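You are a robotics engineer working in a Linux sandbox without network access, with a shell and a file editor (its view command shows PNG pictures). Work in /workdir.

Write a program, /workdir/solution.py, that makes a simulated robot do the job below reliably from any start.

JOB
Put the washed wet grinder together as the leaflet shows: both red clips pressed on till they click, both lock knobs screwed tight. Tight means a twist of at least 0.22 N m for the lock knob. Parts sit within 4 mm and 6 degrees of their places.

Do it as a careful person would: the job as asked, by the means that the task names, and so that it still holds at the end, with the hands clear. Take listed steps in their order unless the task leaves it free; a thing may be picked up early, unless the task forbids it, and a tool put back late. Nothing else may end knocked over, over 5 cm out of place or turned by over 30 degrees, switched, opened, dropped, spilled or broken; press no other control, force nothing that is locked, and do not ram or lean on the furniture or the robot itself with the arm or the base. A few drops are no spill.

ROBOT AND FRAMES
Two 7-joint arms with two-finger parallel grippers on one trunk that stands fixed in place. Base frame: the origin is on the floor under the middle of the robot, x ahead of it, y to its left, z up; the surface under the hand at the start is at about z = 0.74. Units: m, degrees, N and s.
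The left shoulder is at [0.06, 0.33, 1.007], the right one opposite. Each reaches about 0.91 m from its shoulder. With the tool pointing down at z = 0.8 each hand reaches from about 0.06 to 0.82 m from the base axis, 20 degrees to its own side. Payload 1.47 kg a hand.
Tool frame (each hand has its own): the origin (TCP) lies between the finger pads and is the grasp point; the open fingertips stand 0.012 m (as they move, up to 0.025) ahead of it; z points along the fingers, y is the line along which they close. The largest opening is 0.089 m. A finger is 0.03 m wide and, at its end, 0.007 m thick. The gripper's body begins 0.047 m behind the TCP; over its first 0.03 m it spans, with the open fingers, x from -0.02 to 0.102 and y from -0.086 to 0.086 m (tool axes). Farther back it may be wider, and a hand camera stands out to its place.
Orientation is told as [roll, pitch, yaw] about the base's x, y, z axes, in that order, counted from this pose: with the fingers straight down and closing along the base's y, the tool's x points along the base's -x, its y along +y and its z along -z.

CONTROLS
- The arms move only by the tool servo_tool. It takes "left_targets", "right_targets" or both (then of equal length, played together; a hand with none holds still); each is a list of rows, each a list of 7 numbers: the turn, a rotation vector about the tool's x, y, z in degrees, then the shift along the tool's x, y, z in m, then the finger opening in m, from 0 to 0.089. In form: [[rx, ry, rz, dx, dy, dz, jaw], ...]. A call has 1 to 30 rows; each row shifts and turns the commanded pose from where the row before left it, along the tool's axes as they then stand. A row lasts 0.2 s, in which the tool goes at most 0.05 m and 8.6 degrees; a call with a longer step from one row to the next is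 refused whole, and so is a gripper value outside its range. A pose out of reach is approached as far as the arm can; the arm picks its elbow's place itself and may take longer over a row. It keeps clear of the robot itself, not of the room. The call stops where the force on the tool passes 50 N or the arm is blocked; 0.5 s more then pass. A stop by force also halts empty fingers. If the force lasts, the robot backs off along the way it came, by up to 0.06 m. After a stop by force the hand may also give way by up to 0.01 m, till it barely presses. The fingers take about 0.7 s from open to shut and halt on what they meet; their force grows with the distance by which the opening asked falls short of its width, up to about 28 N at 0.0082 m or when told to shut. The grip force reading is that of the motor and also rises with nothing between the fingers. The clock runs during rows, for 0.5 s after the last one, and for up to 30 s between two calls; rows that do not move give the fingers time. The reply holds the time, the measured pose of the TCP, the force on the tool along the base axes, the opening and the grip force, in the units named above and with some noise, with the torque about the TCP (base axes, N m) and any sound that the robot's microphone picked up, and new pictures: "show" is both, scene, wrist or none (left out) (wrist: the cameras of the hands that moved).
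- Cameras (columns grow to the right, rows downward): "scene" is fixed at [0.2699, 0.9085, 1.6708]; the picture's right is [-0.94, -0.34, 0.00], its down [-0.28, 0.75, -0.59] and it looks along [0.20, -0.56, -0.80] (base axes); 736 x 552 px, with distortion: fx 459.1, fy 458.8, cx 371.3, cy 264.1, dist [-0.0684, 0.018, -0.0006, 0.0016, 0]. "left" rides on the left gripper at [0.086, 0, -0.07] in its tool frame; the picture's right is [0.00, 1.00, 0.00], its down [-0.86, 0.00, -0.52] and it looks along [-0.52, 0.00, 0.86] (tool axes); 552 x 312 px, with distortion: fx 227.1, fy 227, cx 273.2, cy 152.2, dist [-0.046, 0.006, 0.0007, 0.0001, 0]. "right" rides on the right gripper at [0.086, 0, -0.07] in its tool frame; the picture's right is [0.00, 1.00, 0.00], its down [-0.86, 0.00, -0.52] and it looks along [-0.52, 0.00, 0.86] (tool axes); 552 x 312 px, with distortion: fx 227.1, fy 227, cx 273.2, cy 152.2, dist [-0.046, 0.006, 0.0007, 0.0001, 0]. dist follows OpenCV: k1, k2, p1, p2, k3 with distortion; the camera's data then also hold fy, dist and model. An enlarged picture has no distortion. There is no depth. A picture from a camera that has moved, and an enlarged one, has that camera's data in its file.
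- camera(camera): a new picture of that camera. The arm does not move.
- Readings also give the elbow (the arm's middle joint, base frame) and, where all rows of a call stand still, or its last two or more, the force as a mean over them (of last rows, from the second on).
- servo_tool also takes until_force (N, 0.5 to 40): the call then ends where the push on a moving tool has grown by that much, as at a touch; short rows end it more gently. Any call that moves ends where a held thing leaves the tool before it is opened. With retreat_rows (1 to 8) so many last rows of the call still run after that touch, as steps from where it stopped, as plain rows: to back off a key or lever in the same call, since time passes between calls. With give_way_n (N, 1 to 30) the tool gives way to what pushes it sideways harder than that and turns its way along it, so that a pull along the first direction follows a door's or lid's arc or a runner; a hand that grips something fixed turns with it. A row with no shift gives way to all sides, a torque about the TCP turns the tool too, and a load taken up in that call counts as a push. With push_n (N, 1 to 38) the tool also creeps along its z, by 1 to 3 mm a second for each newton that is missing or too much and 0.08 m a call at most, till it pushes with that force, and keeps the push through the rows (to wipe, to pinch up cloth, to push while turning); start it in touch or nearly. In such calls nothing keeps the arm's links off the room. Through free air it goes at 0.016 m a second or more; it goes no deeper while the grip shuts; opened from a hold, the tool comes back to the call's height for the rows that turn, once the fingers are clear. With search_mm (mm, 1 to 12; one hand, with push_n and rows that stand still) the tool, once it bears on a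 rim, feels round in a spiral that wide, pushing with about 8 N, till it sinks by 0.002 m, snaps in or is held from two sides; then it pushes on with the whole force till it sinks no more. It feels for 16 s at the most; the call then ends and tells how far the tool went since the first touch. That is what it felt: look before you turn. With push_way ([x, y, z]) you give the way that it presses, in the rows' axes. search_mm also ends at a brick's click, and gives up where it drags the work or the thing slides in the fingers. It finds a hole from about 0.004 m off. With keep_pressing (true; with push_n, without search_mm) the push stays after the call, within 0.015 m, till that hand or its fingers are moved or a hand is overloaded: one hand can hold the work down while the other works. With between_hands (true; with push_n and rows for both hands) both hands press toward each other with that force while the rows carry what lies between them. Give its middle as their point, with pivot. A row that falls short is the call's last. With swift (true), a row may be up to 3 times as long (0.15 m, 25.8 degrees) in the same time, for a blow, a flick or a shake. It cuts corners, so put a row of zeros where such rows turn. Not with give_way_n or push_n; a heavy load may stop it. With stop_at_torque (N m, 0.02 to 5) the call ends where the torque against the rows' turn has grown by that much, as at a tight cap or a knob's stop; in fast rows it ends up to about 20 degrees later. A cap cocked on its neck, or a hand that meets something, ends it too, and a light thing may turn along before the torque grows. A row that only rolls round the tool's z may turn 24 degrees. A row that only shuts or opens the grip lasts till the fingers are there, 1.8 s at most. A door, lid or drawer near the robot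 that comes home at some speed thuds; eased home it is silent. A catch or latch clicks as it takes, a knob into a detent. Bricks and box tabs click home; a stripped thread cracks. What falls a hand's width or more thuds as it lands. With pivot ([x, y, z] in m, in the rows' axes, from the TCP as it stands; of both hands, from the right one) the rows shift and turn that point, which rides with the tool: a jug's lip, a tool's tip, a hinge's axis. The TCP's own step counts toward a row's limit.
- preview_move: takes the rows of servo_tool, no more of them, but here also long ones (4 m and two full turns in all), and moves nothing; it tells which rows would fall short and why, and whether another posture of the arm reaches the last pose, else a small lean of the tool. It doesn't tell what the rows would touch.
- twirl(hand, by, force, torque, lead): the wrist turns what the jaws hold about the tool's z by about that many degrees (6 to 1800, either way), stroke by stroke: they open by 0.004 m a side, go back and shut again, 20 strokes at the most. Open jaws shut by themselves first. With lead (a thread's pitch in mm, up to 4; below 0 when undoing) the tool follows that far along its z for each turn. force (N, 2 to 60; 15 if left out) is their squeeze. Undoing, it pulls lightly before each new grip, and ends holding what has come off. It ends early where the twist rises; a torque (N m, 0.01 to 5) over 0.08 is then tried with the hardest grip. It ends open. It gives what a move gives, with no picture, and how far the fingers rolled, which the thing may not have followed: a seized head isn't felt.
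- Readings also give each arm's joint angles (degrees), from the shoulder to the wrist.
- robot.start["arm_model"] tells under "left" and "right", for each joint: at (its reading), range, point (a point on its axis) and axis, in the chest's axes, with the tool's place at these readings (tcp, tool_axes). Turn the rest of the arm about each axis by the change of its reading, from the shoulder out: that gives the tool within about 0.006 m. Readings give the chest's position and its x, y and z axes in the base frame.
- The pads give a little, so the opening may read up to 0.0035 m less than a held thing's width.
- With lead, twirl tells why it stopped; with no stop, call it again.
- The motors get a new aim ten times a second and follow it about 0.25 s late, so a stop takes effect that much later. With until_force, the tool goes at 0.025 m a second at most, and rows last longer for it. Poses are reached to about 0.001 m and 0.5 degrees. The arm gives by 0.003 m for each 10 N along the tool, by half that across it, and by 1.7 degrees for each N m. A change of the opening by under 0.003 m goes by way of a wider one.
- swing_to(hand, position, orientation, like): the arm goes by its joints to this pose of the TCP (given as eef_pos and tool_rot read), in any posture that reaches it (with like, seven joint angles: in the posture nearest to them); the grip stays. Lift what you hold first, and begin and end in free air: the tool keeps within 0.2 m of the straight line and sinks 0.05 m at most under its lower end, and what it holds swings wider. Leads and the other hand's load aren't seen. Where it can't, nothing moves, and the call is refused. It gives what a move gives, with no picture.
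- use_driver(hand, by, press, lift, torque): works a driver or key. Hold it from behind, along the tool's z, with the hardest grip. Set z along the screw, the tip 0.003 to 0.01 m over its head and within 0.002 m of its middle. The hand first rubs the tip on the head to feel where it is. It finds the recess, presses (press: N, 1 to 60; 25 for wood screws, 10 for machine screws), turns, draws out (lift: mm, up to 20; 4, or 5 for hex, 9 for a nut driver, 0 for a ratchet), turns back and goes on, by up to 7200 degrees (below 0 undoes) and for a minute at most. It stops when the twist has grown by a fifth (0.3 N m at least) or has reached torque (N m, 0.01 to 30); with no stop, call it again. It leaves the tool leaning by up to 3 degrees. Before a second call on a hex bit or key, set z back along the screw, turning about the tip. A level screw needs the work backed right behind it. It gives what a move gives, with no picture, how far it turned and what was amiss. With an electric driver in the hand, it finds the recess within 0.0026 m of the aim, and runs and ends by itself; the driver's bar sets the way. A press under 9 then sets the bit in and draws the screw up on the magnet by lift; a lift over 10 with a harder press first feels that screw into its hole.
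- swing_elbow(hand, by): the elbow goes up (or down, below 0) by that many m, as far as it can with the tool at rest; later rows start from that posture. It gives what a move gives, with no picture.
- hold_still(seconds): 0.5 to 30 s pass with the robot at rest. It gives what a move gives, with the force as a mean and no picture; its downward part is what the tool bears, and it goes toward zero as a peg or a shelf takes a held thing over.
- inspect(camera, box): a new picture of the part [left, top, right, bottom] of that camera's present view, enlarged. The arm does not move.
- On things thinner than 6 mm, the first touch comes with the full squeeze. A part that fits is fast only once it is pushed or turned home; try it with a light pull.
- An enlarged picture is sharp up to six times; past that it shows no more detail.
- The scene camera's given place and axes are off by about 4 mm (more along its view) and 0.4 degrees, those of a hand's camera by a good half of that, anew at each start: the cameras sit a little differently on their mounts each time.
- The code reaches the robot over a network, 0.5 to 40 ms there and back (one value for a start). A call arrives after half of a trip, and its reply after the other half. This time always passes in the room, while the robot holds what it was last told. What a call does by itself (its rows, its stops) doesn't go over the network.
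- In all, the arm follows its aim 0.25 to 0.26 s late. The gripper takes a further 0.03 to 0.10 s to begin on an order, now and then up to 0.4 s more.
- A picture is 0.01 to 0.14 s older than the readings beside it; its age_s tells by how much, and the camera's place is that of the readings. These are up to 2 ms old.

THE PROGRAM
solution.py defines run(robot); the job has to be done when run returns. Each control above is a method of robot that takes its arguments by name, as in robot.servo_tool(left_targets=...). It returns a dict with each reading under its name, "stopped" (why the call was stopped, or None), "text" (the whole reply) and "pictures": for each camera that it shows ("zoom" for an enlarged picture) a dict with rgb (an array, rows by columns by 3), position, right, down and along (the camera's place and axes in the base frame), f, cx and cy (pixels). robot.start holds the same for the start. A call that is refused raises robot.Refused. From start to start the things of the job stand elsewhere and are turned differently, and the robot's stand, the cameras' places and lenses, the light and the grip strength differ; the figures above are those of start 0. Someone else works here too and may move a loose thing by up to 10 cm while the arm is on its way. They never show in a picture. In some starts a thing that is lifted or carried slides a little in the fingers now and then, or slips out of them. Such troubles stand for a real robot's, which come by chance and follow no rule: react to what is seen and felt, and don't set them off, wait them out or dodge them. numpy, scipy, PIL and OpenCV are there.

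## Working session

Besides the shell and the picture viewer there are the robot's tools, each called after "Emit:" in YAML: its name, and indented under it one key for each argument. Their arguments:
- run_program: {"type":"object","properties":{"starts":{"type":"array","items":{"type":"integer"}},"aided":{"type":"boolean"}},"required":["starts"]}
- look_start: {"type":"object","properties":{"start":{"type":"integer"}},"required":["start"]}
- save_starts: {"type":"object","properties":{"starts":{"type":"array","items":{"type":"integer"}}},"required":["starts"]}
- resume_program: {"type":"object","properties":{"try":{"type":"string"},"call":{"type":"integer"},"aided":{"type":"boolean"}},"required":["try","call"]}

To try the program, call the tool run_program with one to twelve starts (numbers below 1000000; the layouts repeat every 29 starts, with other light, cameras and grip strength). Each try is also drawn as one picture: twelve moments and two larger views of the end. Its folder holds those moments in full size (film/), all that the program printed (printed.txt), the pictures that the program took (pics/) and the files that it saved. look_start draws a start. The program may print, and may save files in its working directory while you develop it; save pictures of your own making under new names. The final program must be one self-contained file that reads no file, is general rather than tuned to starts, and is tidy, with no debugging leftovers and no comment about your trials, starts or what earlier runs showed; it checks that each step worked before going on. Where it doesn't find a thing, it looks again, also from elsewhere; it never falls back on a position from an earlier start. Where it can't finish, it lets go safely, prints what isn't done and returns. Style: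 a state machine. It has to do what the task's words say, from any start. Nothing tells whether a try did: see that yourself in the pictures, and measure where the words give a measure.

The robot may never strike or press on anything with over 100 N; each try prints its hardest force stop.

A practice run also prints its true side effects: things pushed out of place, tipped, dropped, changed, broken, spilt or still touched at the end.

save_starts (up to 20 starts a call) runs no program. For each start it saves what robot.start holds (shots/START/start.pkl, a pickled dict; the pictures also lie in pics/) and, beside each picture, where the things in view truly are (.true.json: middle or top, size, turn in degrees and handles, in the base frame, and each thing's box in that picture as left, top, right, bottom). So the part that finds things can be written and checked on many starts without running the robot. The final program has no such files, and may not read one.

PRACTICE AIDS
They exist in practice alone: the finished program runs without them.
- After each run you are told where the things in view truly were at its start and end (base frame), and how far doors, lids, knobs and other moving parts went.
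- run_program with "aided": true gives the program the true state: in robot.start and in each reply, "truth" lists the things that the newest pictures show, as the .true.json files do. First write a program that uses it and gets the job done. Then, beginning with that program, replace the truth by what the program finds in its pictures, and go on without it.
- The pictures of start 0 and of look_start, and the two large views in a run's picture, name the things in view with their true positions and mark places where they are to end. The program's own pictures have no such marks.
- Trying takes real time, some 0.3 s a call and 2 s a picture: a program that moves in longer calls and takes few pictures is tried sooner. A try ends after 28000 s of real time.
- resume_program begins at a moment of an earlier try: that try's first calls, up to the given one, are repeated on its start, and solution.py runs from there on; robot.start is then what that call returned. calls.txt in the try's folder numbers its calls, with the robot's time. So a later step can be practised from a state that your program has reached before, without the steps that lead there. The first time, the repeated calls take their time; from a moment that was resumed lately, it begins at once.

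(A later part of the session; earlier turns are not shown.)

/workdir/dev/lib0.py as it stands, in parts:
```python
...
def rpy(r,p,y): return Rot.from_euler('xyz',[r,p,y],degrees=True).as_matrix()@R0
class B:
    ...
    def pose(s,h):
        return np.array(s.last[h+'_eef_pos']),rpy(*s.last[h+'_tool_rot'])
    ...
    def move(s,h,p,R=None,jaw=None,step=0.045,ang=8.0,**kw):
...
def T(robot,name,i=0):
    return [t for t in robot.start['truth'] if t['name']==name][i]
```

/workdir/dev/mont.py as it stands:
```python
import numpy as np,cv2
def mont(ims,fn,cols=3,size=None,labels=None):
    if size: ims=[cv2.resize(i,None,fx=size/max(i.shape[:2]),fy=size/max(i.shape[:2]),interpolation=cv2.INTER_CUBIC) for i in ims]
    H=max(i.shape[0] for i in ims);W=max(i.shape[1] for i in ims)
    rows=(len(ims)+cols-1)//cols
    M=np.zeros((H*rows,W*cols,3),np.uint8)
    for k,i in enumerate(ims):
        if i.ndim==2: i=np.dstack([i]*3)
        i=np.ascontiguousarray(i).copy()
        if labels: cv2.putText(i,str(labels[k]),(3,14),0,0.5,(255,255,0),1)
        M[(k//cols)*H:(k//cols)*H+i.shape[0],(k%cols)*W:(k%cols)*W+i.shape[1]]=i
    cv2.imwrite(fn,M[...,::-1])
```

Emit:
run_program:
  starts: [0]
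  aided: true

```text
start 0: the program ran to its end; ended at 291 s after 208 calls; force stops 6, the hardest at 61 N; side effects: none; picture: runs/007_start0/film.png
truly, at the start (base frame, m): black coupler middle [0.283, 0.078, 0.748], turned -94.0 degrees; grinder drum middle [0.319, 0.51, 0.795], turned -96.0 degrees; white bush middle [0.227, 0.139, 0.746], turned -31.0 degrees; roller cradle middle [0.301, -0.171, 0.799], turned -81.0 degrees; roller stone middle [0.634, 0.033, 0.768], turned 146.0 degrees; green wiper middle [0.216, 0.666, 0.762], turned -53.0 degrees; roller stone middle [0.483, -0.36, 0.768], turned -71.0 degrees; green wiper middle [0.553, 0.69, 0.762], turned -95.0 degrees; drum lid middle [0.574, 0.484, 0.752], turned -179.0 degrees; lock arm middle [0.594, -0.15, 0.746], turned -84.0 degrees; red clip middle [0.3, 0.287, 0.749], turned -77.0 degrees; red clip middle [0.403, -0.037, 0.749], turned -56.0 degrees; lock knob middle [0.351, -0.343, 0.751], turned 172.0 degrees; lock knob middle [0.451, -0.127, 0.751], turned -144.0 degrees; grinder base middle [0.45, 0.184, 0.864], turned -90.0 degrees
truly, at the end (base frame, m): black coupler middle [0.283, 0.078, 0.748], turned -94.0 degrees; grinder drum middle [0.319, 0.51, 0.795], turned -96.0 degrees; white bush middle [0.226, 0.137, 0.746], turned -24.0 degrees; roller cradle middle [0.302, -0.175, 0.799], turned -81.0 degrees; roller stone middle [0.634, 0.033, 0.768], turned 146.0 degrees; green wiper middle [0.216, 0.666, 0.762], turned -53.0 degrees; roller stone middle [0.483, -0.36, 0.768], turned -71.0 degrees; green wiper middle [0.552, 0.689, 0.762], turned -95.0 degrees; drum lid middle [0.574, 0.484, 0.752], turned -179.0 degrees; lock arm middle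 [0.592, -0.152, 0.746], turned -84.0 degrees; red clip middle [0.3, 0.287, 0.749], turned -77.0 degrees; red clip middle [0.403, -0.037, 0.749], turned -56.0 degrees; lock knob middle [0.356, -0.343, 0.751], turned 169.0 degrees; lock knob middle [0.451, -0.127, 0.751], turned -144.0 degrees; grinder base middle [0.451, 0.184, 0.864], turned -90.0 degrees
02] w 0.055 0.0 stop None {"right joints allow a turn about the tool's z of": [70.0, -340.0], 'stops so far': '6, the hardest at 61 N'}
cradle above right 219.2 [0.3013, -0.1744, 0.8654] [0.2, -0.1, 98.8] F [-0.9, 0.1, 0.3] T [0.01, 0.01, 0.0] w 0.055 0.1 stop None {'stops so far': '6, the hardest at 61 N'}
cradle down right 220.5 [0.3011, -0.1664, 0.8331] [0.3, 0.0, 98.8] F [-0.3, 0.2, -0.3] T [-0.01, -0.02, -0.03] w 0.055 0.0 stop None {"right joints allow a turn about the tool's z of": [80.0, -340.0], 'stops so far': '6, the hardest at 61 N'}
grip right 221.6 [0.3011, -0.1664, 0.833] [0.3, -0.1, 98.8] F [0.0, 0.3, -0.5] T [0.01, 0.01, -0.05] w 0.0198 28.1 stop None {"right joints allow a turn about the tool's z of": [80.0, -340.0], 'stops so far': '6, the hardest at 61 N'}
cradle lifted right 224.4 [0.3022, -0.1718, 0.8647] [0.3, -0.1, 98.8] F [-0.3, 0.4, -2.1] T [0.02, -0.03, 0.0] w 0.0198 27.5 stop None {'stops so far': '6, the hardest at 61 N'}
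grip right 250.0 [0.3006, -0.171, 0.8353] [0.0, 0.3, 99.3] F [0.5, -0.2, -0.2] T [0.0, 0.0, 0.04] w 0.055 0.2 stop None {"right joints allow a turn about the tool's z of": [40.0, -340.0], 'stops so far': '6, the hardest at 61 N'}
arm above right 257.0 [0.5968, -0.1813, 0.7982] [0.3, 0.0, 96.0] F [-0.6, -0.7, -0.1] T [-0.01, 0.0, -0.02] w 0.0599 0.0 stop None {"right joints allow a turn about the tool's z of": [110.0, -270.0], 'stops so far': '6, the hardest at 61 N'}
arm above right 258.6 [0.5966, -0.1808, 0.7985] [0.2, 0.0, 96.0] F [-0.1, -0.3, 0.0] T [0.0, -0.02, -0.05] w 0.0599 0.1 stop None {'stops so far': '6, the hardest at 61 N'}
arm down right 259.9 [0.5976, -0.1795, 0.7662] [0.2, 0.0, 96.0] F [-0.9, -0.1, 0.1] T [-0.03, -0.02, -0.01] w 0.0599 0.0 stop None {"right joints allow a turn about the tool's z of": [110.0, -270.0], 'stops so far': '6, the hardest at 61 N'}
grip right 262.2 [0.5976, -0.1805, 0.7658] [0.2, 0.0, 96.0] F [-0.3, -1.3, 0.5] T [-0.06, 0.07, -0.03] w 0.0397 27.7 stop None {"right joints allow a turn about the tool's z of": [110.0, -270.0], 'stops so far': '6, the hardest at 61 N'}
arm lifted right 265.1 [0.5978, -0.1782, 0.7993] [0.3, 0.0, 96.0] F [-0.7, 0.1, -1.3] T [-0.01, -0.03, -0.02] w 0.0397 27.7 stop None {'stops so far': '6, the hardest at 61 N'}
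grip right 289.3 [0.5956, -0.1814, 0.7719] [0.1, 0.3, 96.0] F [0.0, 0.0, -0.3] T [0.0, 0.0, -0.01] w 0.0603 0.1 stop None {"right joints allow a turn about the tool's z of": [110.0, -270.0], 'stops so far': '6, the hardest at 61 N'}
```

```bash
cd /workdir; sed 's/{.*//' runs/007_start0/printed.txt | cut -c1-230 | head -32; cat > /tmp/t.py <<'EOF'
import sys; sys.path.insert(0,'dev')
import pickle,numpy as np,cv2
from mont import mont
S=pickle.load(open('runs/007_start0/z.pkl','rb'))
mont([s[1]['rgb'] for s in S],'pics/a.png',4,size=480,labels=[f'{i} {s[0]}' for i,s in enumerate(S)])
EOF
python3 /tmp/t.py
```

```text
move left 10.7 [0.2877, 0.0796, 0.8874] [0.1, -0.2, -179.7] F [-0.6, 0.6, -0.4] T [0.01, 0.01, -0.04] w 0.0801 0.0 stop stopped in row 7 (left hand): the force on the tool passed its limit at 50 N (the readings are from after the 
coupler above left 10.7 [0.2877, 0.0796, 0.8874] [0.1, -0.2, -179.7] F [-0.6, 0.6, -0.4] T [0.01, 0.01, -0.04] w 0.0801 0.0 stop stopped in row 7 (left hand): the force on the tool passed its limit at 50 N (the readings are from a
coupler above left 12.2 [0.2879, 0.0794, 0.8876] [0.1, -0.3, -179.7] F [-0.7, 0.2, -0.7] T [0.01, 0.02, 0.0] w 0.0801 0.0 stop None 
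move left 13.8 [0.2857, 0.0792, 0.8491] [0.5, 2.3, -179.3] F [-0.3, -0.6, -0.1] T [-0.04, 0.0, 0.01] w 0.0801 0.0 stop stopped in row 6 (left hand): the force on the tool passed its limit at 50 N (the readings are from after the s
coupler down left 13.8 [0.2857, 0.0792, 0.8491] [0.5, 2.3, -179.3] F [-0.3, -0.6, -0.1] T [-0.04, 0.0, 0.01] w 0.0801 0.0 stop stopped in row 6 (left hand): the force on the tool passed its limit at 50 N (the readings are from aft
grip left 15.1 [0.2855, 0.0797, 0.8494] [0.4, 2.2, -179.3] F [0.7, 0.2, 0.6] T [0.03, 0.0, -0.01] w 0.0 22.9 stop None 
coupler lifted left 18.3 [0.2824, 0.0774, 0.7968] [0.4, 2.1, -179.3] F [-0.5, -0.1, -0.4] T [0.0, 0.03, -0.02] w 0.0 22.8 stop None 
move left 41.8 [0.2872, 0.0769, 0.8866] [-0.7, -0.4, -179.8] F [-0.6, 0.8, 0.5] T [-0.04, -0.02, 0.02] w 0.0 0.1 stop stopped in row 7 (left hand): the force on the tool passed its limit at 50 N (the readings are from after the st
move left 43.3 [0.2846, 0.0787, 0.8519] [-0.6, 1.5, -179.2] F [0.6, 0.2, 0.9] T [-0.04, 0.0, 0.03] w 0.0 0.0 stop stopped in row 5 (left hand): the force on the tool passed its limit at 50 N (the readings are from after the stop);
grip left 44.6 [0.2844, 0.0788, 0.8525] [-0.6, 1.4, -179.2] F [-0.4, -0.4, 0.1] T [-0.02, -0.02, 0.04] w 0.0797 0.0 stop None 
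bush above left 49.3 [0.225, 0.14, 0.7982] [-0.1, -0.2, 180.0] F [-0.2, -0.3, 0.2] T [0.04, 0.0, 0.02] w 0.0395 0.0 stop None 
bush above left 50.8 [0.225, 0.14, 0.7981] [0.1, -0.1, -180.0] F [1.0, 0.3, 0.1] T [0.03, 0.02, 0.03] w 0.0395 0.0 stop None 
bush down left 52.1 [0.2267, 0.1409, 0.766] [0.1, -0.2, -180.0] F [-0.1, 0.9, 0.5] T [0.0, 0.01, 0.01] w 0.0395 0.0 stop None 
grip left 53.0 [0.2267, 0.1409, 0.766] [0.1, -0.2, -180.0] F [-0.1, 0.2, 0.0] T [0.0, 0.0, -0.04] w 0.0212 27.8 stop None 
bush lifted left 55.8 [0.2273, 0.1378, 0.7991] [0.1, -0.2, -180.0] F [0.3, 0.1, -0.1] T [0.01, 0.01, 0.01] w 0.0212 27.7 stop None 
grip left 81.5 [0.2248, 0.1367, 0.7685] [0.0, -0.1, 180.0] F [0.2, -0.7, -0.7] T [-0.01, 0.02, 0.0] w 0.0399 0.0 stop None 
clip above left 88.1 [0.3002, 0.2865, 0.8046] [0.2, -0.4, 103.3] F [-0.7, 0.3, 1.4] T [-0.02, -0.12, 0.03] w 0.0447 0.1 stop None 
clip above left 89.6 [0.3003, 0.2865, 0.8045] [0.0, -0.3, 103.3] F [-1.8, 0.6, 1.1] T [0.01, -0.08, -0.01] w 0.0447 0.0 stop None 
move left 90.7 [0.3009, 0.2872, 0.8018] [-3.4, 0.4, 103.7] F [-7.8, 1.3, 2.4] T [-0.06, -0.2, 0.07] w 0.0457 0.1 stop stopped in row 4 (left hand): the force on the tool passed its limit at 59 N (the readings are from after the st
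clip down left 90.7 [0.3009, 0.2872, 0.8018] [-3.4, 0.4, 103.7] F [-7.8, 1.3, 2.4] T [-0.06, -0.2, 0.07] w 0.0457 0.1 stop stopped in row 4 (left hand): the force on the tool passed its limit at 59 N (the readings are from after t
grip left 91.8 [0.3031, 0.2866, 0.802] [-2.6, 0.4, 103.5] F [0.6, -0.8, 0.5] T [0.04, 0.0, 0.02] w 0.0 20.6 stop None 
clip lifted left 94.1 [0.3008, 0.2876, 0.8021] [-2.6, 0.4, 103.5] F [0.4, 0.8, -0.2] T [-0.01, -0.01, 0.02] w 0.0 20.4 stop None 
grip left 124.6 [0.3042, 0.287, 0.7879] [-5.7, 0.9, 103.4] F [1.0, 0.2, 0.6] T [-0.03, 0.02, 0.01] w 0.0 0.1 stop stopped in row 1 (left hand): the force on the tool passed its limit at 61 N (the readings are from after the stop);
wiper above left 132.0 [0.5428, 0.6998, 0.8182] [0.0, -0.2, 175.2] F [0.4, 1.3, -0.4] T [-0.04, 0.03, 0.01] w 0.0499 0.0 stop None 
wiper above left 133.5 [0.5429, 0.6998, 0.8182] [0.0, -0.2, 175.2] F [0.2, 1.0, -0.7] T [-0.01, 0.0, 0.04] w 0.0499 0.0 stop None 
wiper down left 135.0 [0.5425, 0.6923, 0.7881] [0.0, -0.2, 175.2] F [-0.2, 0.0, 0.2] T [0.01, -0.01, -0.02] w 0.0499 0.0 stop None 
grip left 136.8 [0.5424, 0.6924, 0.7881] [0.0, -0.2, 175.2] F [-1.2, -0.4, 0.4] T [-0.05, -0.02, -0.03] w 0.0182 28.3 stop None 
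wiper lifted left 139.5 [0.5409, 0.6946, 0.8162] [0.0, -0.2, 175.2] F [0.4, 0.8, -0.3] T [0.02, -0.02, -0.02] w 0.0182 27.8 stop None 
grip left 166.0 [0.5414, 0.694, 0.7882] [-0.1, -0.1, 175.0] F [-0.2, -0.7, 0.8] T [-0.03, 0.01, 0.02] w 0.05 0.1 stop None 
knob above right 178.4 [0.3515, -0.3397, 0.8038] [0.1, 0.1, 90.4] F [0.2, 0.1, 0.5] T [0.0, 0.02, 0.0] w 0.0549 0.1 stop None 
knob above right 179.9 [0.3518, -0.3396, 0.8042] [-0.2, 0.1, 90.4] F [-0.3, 0.6, 0.4] T [0.01, 0.0, 0.01] w 0.0549 0.1 stop None 
knob down right 181.2 [0.3491, -0.3437, 0.77] [-0.1, 0.1, 90.4] F [0.5, -0.5, 0.4] T [-0.05, -0.01, -0.01] w 0.0549 0.0 stop None 
```

View /workdir/pics/a.png

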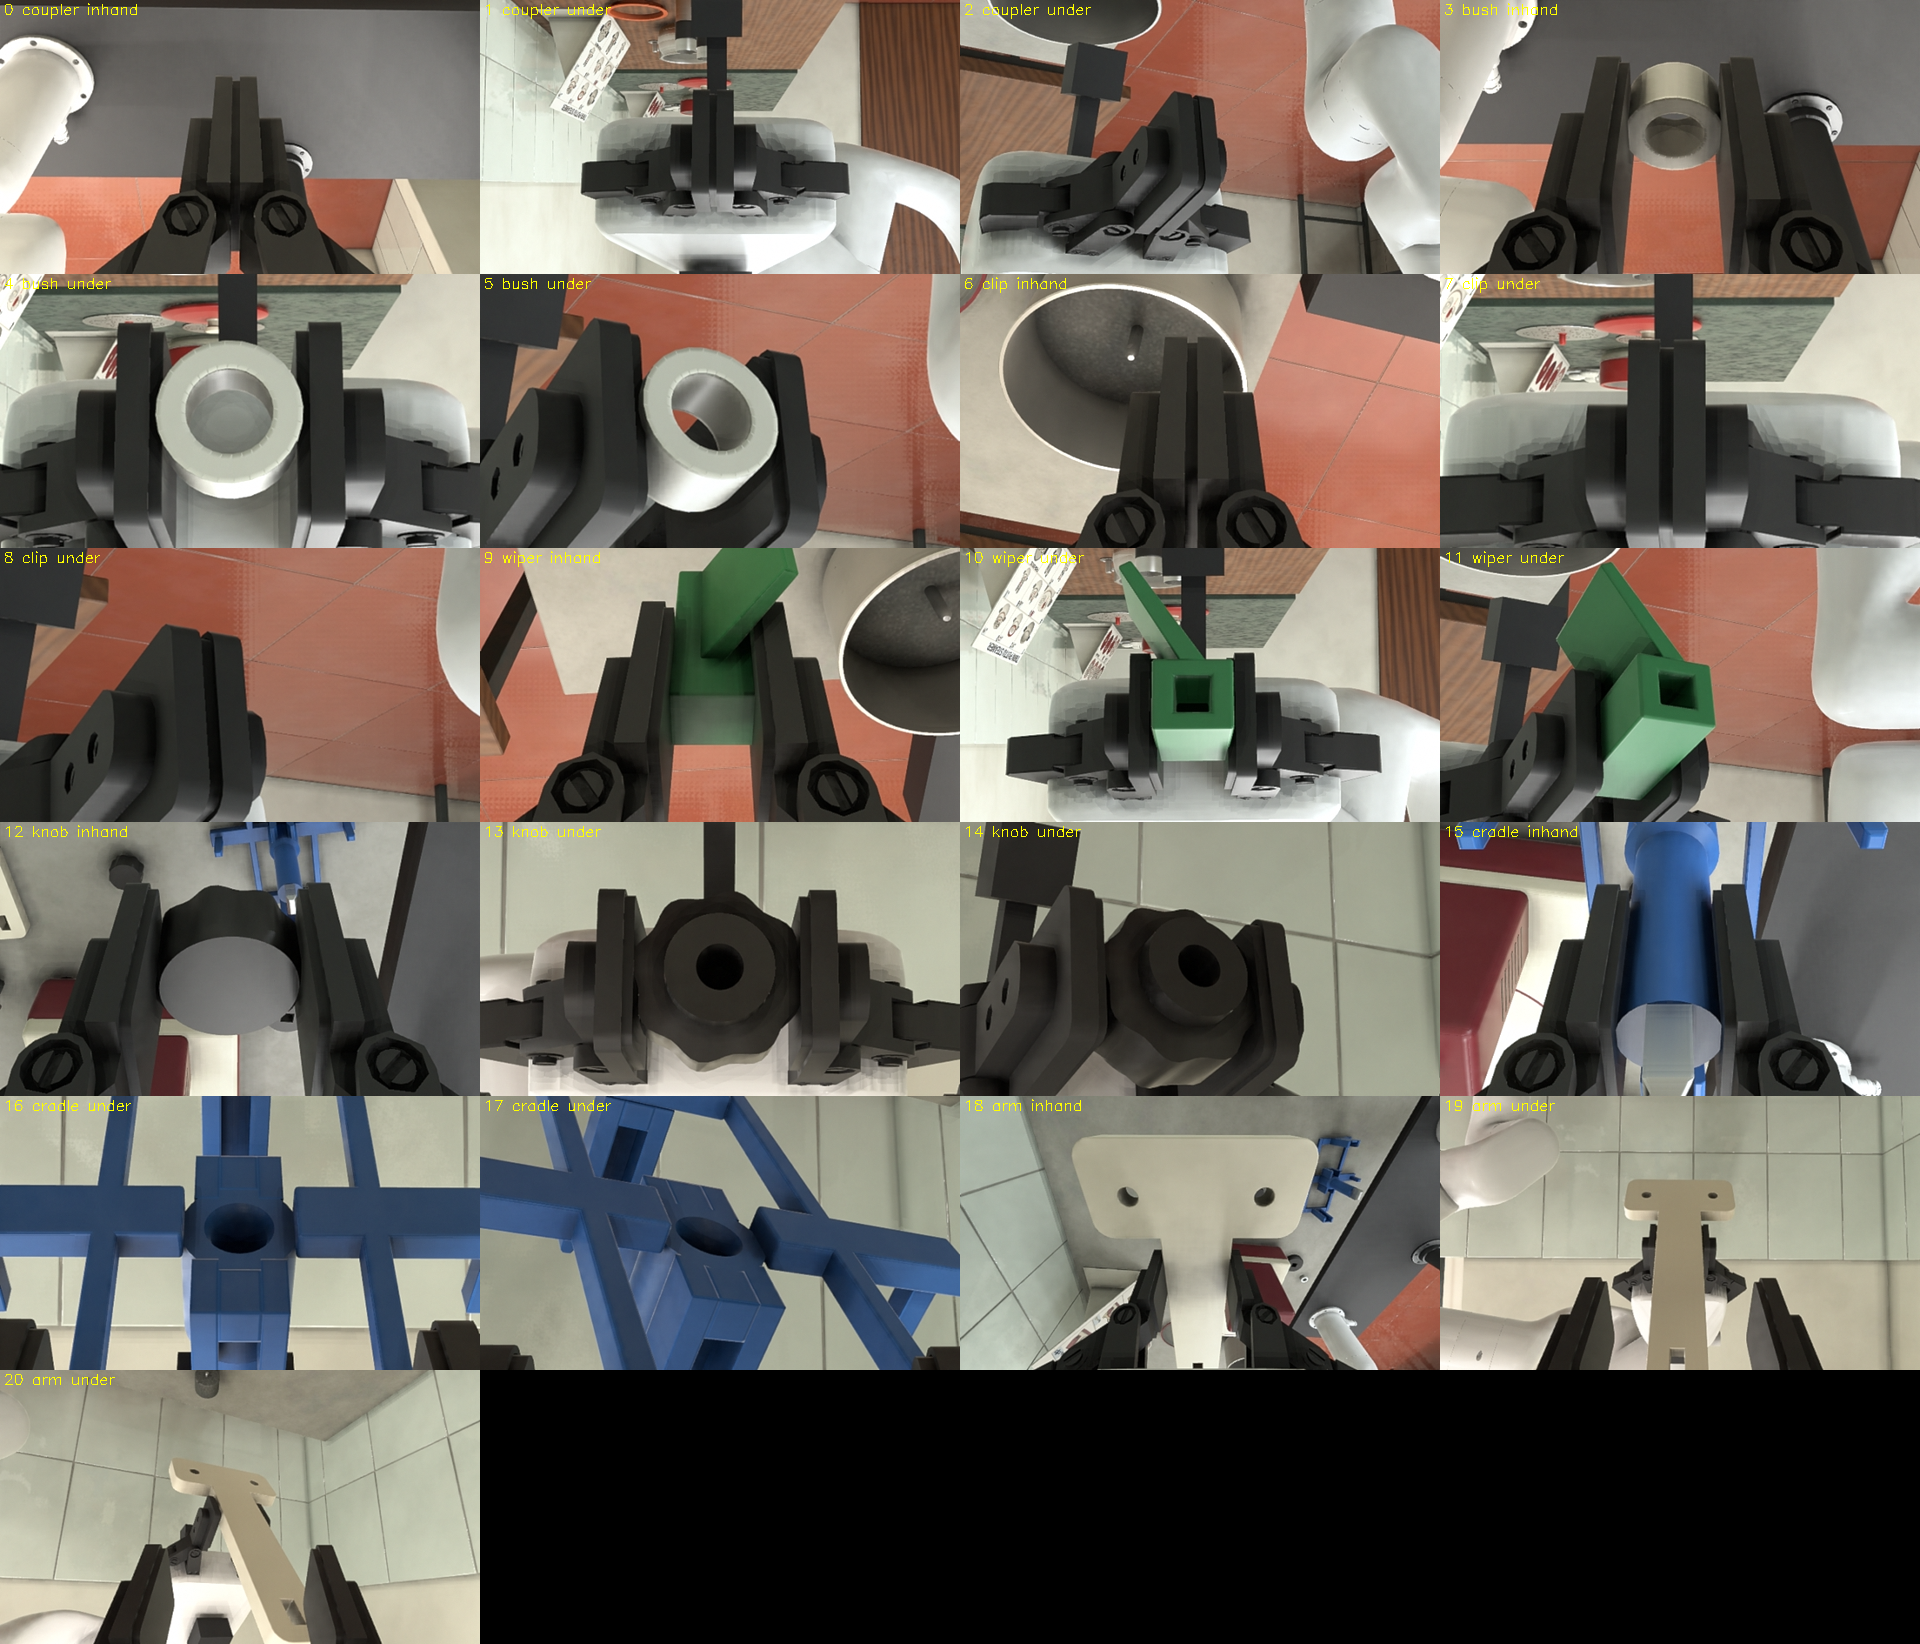

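```bash
cd /workdir; cat dev/lib0.py - > solution.py <<'EOF'
def run(robot):
    b=B(robot); h='left'
    cp,cR=b.pose(h)
    def rep(tag):
        p,R=b.pose(h)
        print(tag,b.last['clock'],'dp',((p-cp)*1e3).round(1),'dR',np.degrees(Rot.from_matrix(R@cR.T).as_rotvec()).round(1),b.last['stopped'])
    def go(p,R,step=0.045,ang=8,pad=0,hold=True,**kw):
        nonlocal cp,cR
        p=np.array(p,float)
        rv=Rot.from_matrix(cR.T@R).as_rotvec()
        n=int(max(1,np.ceil(np.linalg.norm(p-cp)/step),np.ceil(np.degrees(np.linalg.norm(rv))/ang)))
        out=[];Rc=cR
        for i in range(n):
            out.append([float(x) for x in [*np.degrees(rv/n),*(Rc.T@(p-cp)/n),0.089]])
            Rc=Rc@Rot.from_rotvec(rv/n).as_matrix()
        out+=[[0,0,0,0,0,0,0.089]]*pad
        cp,cR=p,R
        b.last=robot.servo_tool(left_targets=out,**kw); rep(f'go {p} pad{pad}')
        if hold:
            b.last=robot.hold_still(seconds=1); rep('    hold')
    go([0.45,0.3,1.1],rpy(0,0,90))
    go([0.45,0.3,0.95],rpy(0,0,90))
    go([0.45,0.3,0.92],rpy(0,0,90),step=0.01)
    go([0.453,0.3,0.92],rpy(0,0,90),step=0.01)
    go([0.453,0.301,0.92],rpy(0,0,90),step=0.01)
    go([0.452,0.301,0.92],rpy(0,0,90),step=0.01)
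    go([0.452,0.3,0.95],rpy(0,0,90),step=0.01)
    go([0.3,0.6,1.05],rpy(0,0,180),pad=3)
    go([0.3,0.7,0.9],rpy(0,0,180),pad=3)
    go([0.3,0.7,0.87],rpy(0,0,180),step=0.01)
    go([0.3,0.7,0.9],rpy(0,0,180),step=0.01)
    go([0.55,0.7,0.9],rpy(0,0,90),hold=False)
    go([0.55,0.7,0.85],rpy(0,0,90),hold=False)
    go([0.55,0.7,0.82],rpy(0,0,90),step=0.01)
    go([0.55,0.7,1.05],rpy(0,0,90),hold=False)
    go([0.45,0.25,1.05],rpy(0,20,180),hold=False,pad=3)
    go([0.45,0.25,0.95],rpy(0,0,180),hold=False,pad=3)
    go([0.45,0.25,0.93],rpy(0,0,180),step=0.005,until_force=5)
    go([0.45,0.25,0.91],rpy(0,0,180),step=0.005,until_force=5)
    go([0.45,0.25,0.93],rpy(0,0,180),step=0.005)
    go([0.42,0.29,0.86],rpy(0,0,180),step=0.02)
    go([0.42,0.29,0.80],rpy(0,0,180),step=0.003,until_force=4);b.rep(h,'touch')
    cp,cR=b.pose(h)
    go(cp+[0,0,0.02],cR,step=0.005)
    go([0.42,0.29,0.80],rpy(0,0,180),step=0.001,until_force=4) if False else None
    go(cp+[0,0,-0.025],cR,step=0.001,until_force=4);b.rep(h,'touch')
    cp,cR=b.pose(h)
    go(cp+[0,0,-0.002],cR,step=0.001);b.rep(h,'press')
    go(cp+[0,0,-0.002],cR,step=0.001);b.rep(h,'press')
    go(cp+[0,0,0.03],cR,step=0.01)
    print(robot.preview_move(left_targets=[[0,0,0,0.5,0,0,0.089],[0,0,0,0.1,0,0,0.089]]))
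EOF
```

```text
(no output)
```

Emit:
run_program:
  starts: [0]

```text
start 0: the program ran to its end; ended at 81 s after 50 calls; force stops 0; side effects: none; picture: runs/008_start0/film.png
truly, at the start (base frame, m): black coupler middle [0.283, 0.078, 0.748], turned -94.0 degrees; grinder drum middle [0.319, 0.51, 0.795], turned -96.0 degrees; white bush middle [0.227, 0.139, 0.746], turned -31.0 degrees; roller cradle middle [0.301, -0.171, 0.799], turned -81.0 degrees; roller stone middle [0.634, 0.033, 0.768], turned 146.0 degrees; green wiper middle [0.216, 0.666, 0.762], turned -53.0 degrees; roller stone middle [0.483, -0.36, 0.768], turned -71.0 degrees; green wiper middle [0.553, 0.69, 0.762], turned -95.0 degrees; drum lid middle [0.574, 0.484, 0.752], turned -179.0 degrees; lock arm middle [0.594, -0.15, 0.746], turned -84.0 degrees; red clip middle [0.3, 0.287, 0.749], turned -77.0 degrees; red clip middle [0.403, -0.037, 0.749], turned -56.0 degrees; lock knob middle [0.351, -0.343, 0.751], turned 172.0 degrees; lock knob middle [0.451, -0.127, 0.751], turned -144.0 degrees; grinder base middle [0.45, 0.184, 0.864], turned -90.0 degrees
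truly, at the end (base frame, m): black coupler middle [0.283, 0.078, 0.748], turned -94.0 degrees; grinder drum middle [0.319, 0.51, 0.795], turned -96.0 degrees; white bush middle [0.227, 0.139, 0.746], turned -31.0 degrees; roller cradle middle [0.301, -0.171, 0.799], turned -81.0 degrees; roller stone middle [0.634, 0.033, 0.768], turned 146.0 degrees; green wiper middle [0.216, 0.666, 0.762], turned -53.0 degrees; roller stone middle [0.483, -0.36, 0.768], turned -71.0 degrees; green wiper middle [0.553, 0.69, 0.762], turned -95.0 degrees; drum lid middle [0.574, 0.484, 0.752], turned -179.0 degrees; lock arm middle [0.594, -0.15, 0.746], turned -84.0 degrees; red clip middle [0.3, 0.287, 0.749], turned -77.0 degrees; red clip middle [0.403, -0.037, 0.749], turned -56.0 degrees; lock knob middle [0.351, -0.343, 0.751], turned 172.0 degrees; lock knob middle [0.451, -0.127, 0.751], turned -144.0 degrees; grinder base middle [0.45, 0.184, 0.864], turned -90.0 degrees; leaflet middle [0.816, 0.369, 0.873], turned -90.0 degrees
  -0.2  0.1] None
go [0.45 0.25 0.93] pad0 48.8 dp [ 0.2 -0.9 -1.4] dR [ 0.  -0.2  0.2] None
    hold 50.3 dp [ 0.1 -0.8 -1.1] dR [ 0.  -0.2  0.2] None
go [0.45 0.25 0.91] pad0 51.8 dp [-0.6  0.1 -0.5] dR [ 0.  -0.2  0.2] None
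    hold 53.3 dp [-0.8 -0.1 -0.6] dR [ 0.  -0.2  0.2] None
go [0.45 0.25 0.93] pad0 54.9 dp [-0.4 -1.6 -0.3] dR [ 0.  -0.2  0.2] None
    hold 56.4 dp [-0.3 -1.6 -0.1] dR [ 0.  -0.2  0.2] None
go [0.42 0.29 0.86] pad0 57.9 dp [ 0.8 -1.7 -0.4] dR [-0.1 -0.   0.1] None
    hold 59.4 dp [ 0.5 -2.  -0.3] dR [0.  0.  0.1] None
go [0.42 0.29 0.8 ] pad0 61.8 dp [-0.9 -1.2 37.4] dR [0.  0.  0.1] stopped in row 9 (left hand): the force on the tool changed by as much as was asked; the commanded pose now lies on the row's line, as far along as the tool got
    hold 63.3 dp [-0.9 -1.2 37.5] dR [0.  0.  0.1] None
touch left 63.3 [0.4191, 0.2888, 0.8375] [0.0, 0.0, -179.9] F [-0.5, -0.8, 0.3] T [0.03, 0.01, 0.03] w 0.0891 0.2 stop None {}
go [0.4191 0.2888 0.8575] pad0 64.8 dp [ 0.2  0.4 -0.5] dR [ 0.  -0.1  0. ] None
    hold 66.3 dp [ 0.1  0.4 -0.9] dR [0. 0. 0.] None
go [0.4191 0.2888 0.8325] pad0 71.4 dp [-0.1  0.6  4.7] dR [0. 0. 0.] stopped in row 23 (left hand): the force on the tool changed by as much as was asked; the commanded pose now lies on the row's line, as far along as the tool got
    hold 72.9 dp [-0.1  0.6  4.7] dR [0. 0. 0.] None
touch left 72.9 [0.419, 0.2894, 0.8372] [0.0, 0.0, -179.9] F [-0.2, -0.1, -0.1] T [0.02, -0.03, 0.03] w 0.0891 0.0 stop None {}
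go [0.419  0.2894 0.8352] pad0 74.0 dp [ 0.9 -0.1  1.9] dR [0. 0. 0.] None
    hold 75.5 dp [ 0.9 -0.1  1.9] dR [0. 0. 0.] None
press left 75.5 [0.4199, 0.2893, 0.8371] [0.0, 0.0, -179.9] F [-3.1, 0.0, 6.5] T [0.0, 0.01, -0.02] w 0.0891 0.1 stop None {}
go [0.419  0.2894 0.8332] pad0 76.6 dp [1.  0.  3.8] dR [ 0.  -0.1  0. ] None
    hold 78.2 dp [1.  0.  3.8] dR [ 0.  -0.1  0. ] None
press left 78.2 [0.42, 0.2894, 0.837] [0.0, 0.1, -179.9] F [-3.8, -1.7, 9.7] T [0.01, 0.07, 0.03] w 0.089 0.2 stop None {}
go [0.419  0.2894 0.8632] pad0 79.5 dp [-0.6  0.8  0.3] dR [0. 0. 0.] None
    hold 81.0 dp [-0.6  0.8  0.4] dR [0. 0. 0.] None
{'stopped': None, 'text': 'left hand would fall short: row 1, 2 (row 1: the arm is stretched; short by 0.143 m and 0.0 degrees; no clear posture reaches the last pose from here)', 'left hand would fall short': 'row 1, 2 (row 1: the arm is stretched; short by 0.143 m and 0.0 degrees; no clear posture reaches the last pose from here)', 'pictures': {}}
```

```bash
cd /workdir; cat runs/008_start0/printed.txt | cut -c1-700 | head -28
```

```text
go [0.45 0.3  1.1 ] pad0 3.0 dp [-1.  -0.6  1.1] dR [ 0.1 -0.1  0.1] None
    hold 4.5 dp [-0.9 -0.7  0.6] dR [ 0.2 -0.   0. ] None
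go [0.45 0.3  0.95] pad0 5.8 dp [ 0.1 -2.3  0.3] dR [ 0.2 -0.   0. ] None
    hold 7.3 dp [-0.1 -2.3  0.1] dR [ 0.2 -0.   0. ] None
go [0.45 0.3  0.92] pad0 8.4 dp [ 0.  -0.2  1. ] dR [ 0.2 -0.   0. ] None
    hold 9.9 dp [-0.1 -0.2  1.2] dR [ 0.2 -0.   0. ] None
go [0.453 0.3   0.92 ] pad0 10.6 dp [ 0.4 -0.2  0.6] dR [ 0.2 -0.   0. ] None
    hold 12.1 dp [ 0.4 -0.2  0.9] dR [ 0.2 -0.   0. ] None
go [0.453 0.301 0.92 ] pad0 12.9 dp [1.  0.3 1. ] dR [ 0.2 -0.   0. ] None
    hold 14.4 dp [1.1 0.2 1. ] dR [ 0.2 -0.   0. ] None
go [0.452 0.301 0.92 ] pad0 15.1 dp [ 0.9 -0.3  1.2] dR [ 0.2 -0.   0. ] None
    hold 16.6 dp [ 0.9 -0.2  1.1] dR [ 0.2 -0.   0. ] None
go [0.452 0.3   0.95 ] pad0 17.9 dp [ 0.7 -0.1  1.4] dR [ 0.2 -0.1 -0. ] None
    hold 19.4 dp [0.6 0.  1. ] dR [ 0.2 -0.   0. ] None
go [0.3  0.6  1.05] pad3 22.9 dp [-0.6  1.7 -1.8] dR [ 0.  -0.1  0.1] None
    hold 24.5 dp [-0.6  1.7 -1.8] dR [ 0.  -0.1  0.1] None
go [0.3 0.7 0.9] pad3 26.6 dp [-0.3 -0.6 -0.5] dR [-0.1 -0.1  0.1] None
    hold 28.1 dp [-0.3 -0.6 -0.5] dR [ 0.  -0.1  0.1] None
go [0.3  0.7  0.87] pad0 29.4 dp [-0.2 -1.2 -0.1] dR [-0.1 -0.1  0.1] None
    hold 30.9 dp [-0.3 -1.2 -0.1] dR [ 0.  -0.1  0.1] None
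go [0.3 0.7 0.9] pad0 32.2 dp [ 0.2 -0.5 -0.8] dR [ 0.  -0.2  0.1] None
    hold 33.7 dp [ 0.2 -0.3 -1. ] dR [ 0.  -0.1  0.1] None
go [0.55 0.7  0.9 ] pad0 36.6 dp [ 0.8 -0.6  3.3] dR [-0.1  0.2  0.1] None
go [0.55 0.7  0.85] pad0 37.7 dp [ 1.  -0.7  0.8] dR [-0.2  0.1  0.2] None
go [0.55 0.7  0.82] pad0 39.0 dp [0.8 0.  0.5] dR [-0.1  0.1  0.2] None
    hold 40.5 dp [0.7 0.1 0.3] dR [-0.1  0.1  0.2] None
go [0.55 0.7  1.05] pad0 42.3 dp [ 0.3 -0.6 -0.9] dR [-0.1  0.1  0.2] None
go [0.45 0.25 1.05] pad3 45.8 dp [-1.9 -2.7 -0.9] dR [ 0.1 -0.1  0.2] None
```

```bash
cd /workdir; cat dev/lib0.py - > solution.py <<'EOF'
def run(robot):
    b=B(robot); h='left'
    b.move(h,[0.45,0.26,1.05],rpy(0,0,180))
    b.move(h,[0.45,0.26,0.93],rpy(0,0,180))
    b.last=robot.hold_still(seconds=1)
    out={}
    for name,d,n in [('zero',0,1),('zero5',0,5),('0.2',.0002,1),('0.5',.0005,1),('1',.001,1),('1x5',.001,5),('3',.003,1),('3x10',.003,10),('10',.01,2),('10x10',.01,10),('30',.03,6)]:
        E=[]
        for k in range(12):
            p,R=b.pose(h); s=(1 if k%2 else -1)*d
            b.last=robot.servo_tool(left_targets=[[0,0,0,0,0,s/n,0.089]]*n)
            E.append((b.pose(h)[0]-p-R[:,2]*s)*1e3)
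        E=np.array(E);out[name]=E
        print(name,'rms',np.sqrt((E**2).mean(0)).round(2),'x',E[:,0].round(1).tolist(),'z',E[:,2].round(1).tolist())
    for d in (0.0003,0.001):
        E=[]
        for k in range(12):
            p,R=b.pose(h); s=(1 if k%4<2 else -1)*d
            b.last=robot.servo_tool(left_targets=[[0,0,0,s,0,0,0.089]])
            E.append((b.pose(h)[0]-p-R[:,0]*s)*1e3)
        E=np.array(E)
        print(d,'lat rms',np.sqrt((E**2).mean(0)).round(2),'x',E[:,0].round(1).tolist())
EOF
```

```text
(no output)
```

Emit:
run_program:
  starts: [0]
  aided: true

```text
start 0: the program ran to its end; ended at 196 s after 159 calls; force stops 0; side effects: none; picture: runs/009_start0/film.png
truly, at the start (base frame, m): black coupler middle [0.283, 0.078, 0.748], turned -94.0 degrees; grinder drum middle [0.319, 0.51, 0.795], turned -96.0 degrees; white bush middle [0.227, 0.139, 0.746], turned -31.0 degrees; roller cradle middle [0.301, -0.171, 0.799], turned -81.0 degrees; roller stone middle [0.634, 0.033, 0.768], turned 146.0 degrees; green wiper middle [0.216, 0.666, 0.762], turned -53.0 degrees; roller stone middle [0.483, -0.36, 0.768], turned -71.0 degrees; green wiper middle [0.553, 0.69, 0.762], turned -95.0 degrees; drum lid middle [0.574, 0.484, 0.752], turned -179.0 degrees; lock arm middle [0.594, -0.15, 0.746], turned -84.0 degrees; red clip middle [0.3, 0.287, 0.749], turned -77.0 degrees; red clip middle [0.403, -0.037, 0.749], turned -56.0 degrees; lock knob middle [0.351, -0.343, 0.751], turned 172.0 degrees; lock knob middle [0.451, -0.127, 0.751], turned -144.0 degrees; grinder base middle [0.45, 0.184, 0.864], turned -90.0 degrees
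truly, at the end (base frame, m): black coupler middle [0.283, 0.078, 0.748], turned -94.0 degrees; grinder drum middle [0.319, 0.51, 0.795], turned -96.0 degrees; white bush middle [0.227, 0.139, 0.746], turned -31.0 degrees; roller cradle middle [0.301, -0.171, 0.799], turned -81.0 degrees; roller stone middle [0.634, 0.033, 0.768], turned 146.0 degrees; green wiper middle [0.216, 0.666, 0.762], turned -53.0 degrees; roller stone middle [0.483, -0.36, 0.768], turned -71.0 degrees; green wiper middle [0.553, 0.69, 0.762], turned -95.0 degrees; drum lid middle [0.574, 0.484, 0.752], turned -179.0 degrees; lock arm middle [0.594, -0.15, 0.746], turned -84.0 degrees; red clip middle [0.3, 0.287, 0.749], turned -77.0 degrees; red clip middle [0.403, -0.037, 0.749], turned -56.0 degrees; lock knob middle [0.351, -0.343, 0.751], turned 172.0 degrees; lock knob middle [0.451, -0.127, 0.751], turned -144.0 degrees; grinder base middle [0.45, 0.184, 0.864], turned -90.0 degrees; leaflet middle [0.816, 0.369, 0.873], turned -90.0 degrees
zero rms [0.06 0.   0.  ] x [-0.1, 0.0, 0.1, -0.1, 0.0, 0.0, 0.0, 0.0, 0.0, 0.0, 0.0, 0.1] z [0.0, 0.0, 0.0, 0.0, 0.0, 0.0, 0.0, 0.0, 0.0, 0.0, 0.0, 0.0]
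zero5 rms [0.08 0.   0.  ] x [0.0, -0.1, 0.1, -0.1, 0.0, 0.1, 0.0, -0.1, 0.0, 0.1, -0.1, 0.0] z [0.0, 0.0, 0.0, 0.0, 0.0, 0.0, 0.0, 0.0, 0.0, 0.0, 0.0, 0.0]
0.2 rms [0.51 0.43 0.19] x [0.1, -0.1, 0.0, -0.1, 0.9, -1.1, 0.1, 0.0, 1.0, -0.1, 0.0, 0.0] z [-0.2, 0.2, -0.2, 0.4, -0.2, 0.0, -0.1, 0.1, -0.1, 0.1, -0.2, 0.2]
0.5 rms [0.12 0.28 0.59] x [0.0, 0.1, -0.1, 0.0, -0.1, 0.0, 0.0, 0.0, 0.2, -0.3, 0.0, 0.0] z [-0.5, -0.6, 0.9, -0.7, 0.6, 0.4, -0.5, 0.5, 0.5, -0.6, 0.7, -0.3]
1 rms [0.63 0.56 0.59] x [-0.2, 0.9, -1.0, 0.3, 0.9, 0.0, -1.1, 0.2, -0.0, 0.3, -0.0, 0.8] z [0.1, -0.1, 0.2, -0.1, 0.2, -0.3, -1.1, 0.1, 0.3, -0.4, -0.9, 1.3]
1x5 rms [0.33 0.47 0.67] x [-0.9, -0.1, 0.2, -0.3, 0.2, 0.2, -0.4, 0.1, -0.0, -0.1, 0.3, 0.2] z [-0.2, 0.2, 0.2, 0.5, -0.1, -0.1, -0.9, -0.1, 0.4, -0.4, 1.4, -1.4]
3 rms [0.39 0.69 0.55] x [-0.5, 0.1, -0.2, -0.1, -0.3, 0.3, 0.6, 0.3, -0.5, 0.7, 0.1, 0.4] z [0.4, -0.1, -0.8, 0.5, 0.1, 0.7, -0.6, -0.1, -0.3, 0.9, -0.7, 0.6]
3x10 rms [0.82 0.6  0.46] x [-0.5, -0.7, 0.1, -0.6, 1.1, -1.8, 1.3, 0.6, -0.0, -0.4, -0.5, 0.1] z [-0.1, 0.6, 0.2, -0.4, 0.4, -0.2, -0.9, -0.1, 0.5, -0.0, -0.1, 0.8]
10 rms [0.77 0.65 0.53] x [0.1, 0.8, -1.5, -0.8, 1.1, -0.9, 0.2, 0.5, -0.2, 1.0, -0.4, 0.3] z [-0.5, -0.2, -0.8, 0.3, 0.5, -0.9, 0.6, -0.7, 0.3, 0.5, 0.1, 0.3]
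10x10 rms [0.46 0.83 0.55] x [0.1, 0.2, -0.6, 0.3, -0.1, -0.3, 0.3, 0.8, -0.1, 0.0, -0.8, -0.7] z [0.0, 0.7, -0.9, 0.4, -0.3, -0.1, 0.1, -0.7, 0.6, 0.4, -1.0, -0.0]
30 rms [0.68 0.84 0.78] x [0.1, 0.7, -0.3, 0.4, 0.3, -1.2, 0.1, 0.1, 0.5, -1.1, 0.2, 1.3] z [0.4, 0.3, 0.6, -1.3, 0.2, -0.7, 1.8, -0.1, 0.2, -0.5, 0.9, -0.2]
0.0003 lat rms [0.47 0.32 0.51] x [-0.3, -0.3, 0.3, -0.5, 0.6, 0.5, 0.4, -0.4, -0.4, -0.3, 0.3, -0.9]
0.001 lat rms [0.8  0.4  0.24] x [0.4, -1.0, 1.0, -1.3, 1.3, 0.1, -0.3, 1.0, -1.0, 0.1, -0.0, -0.3]
```

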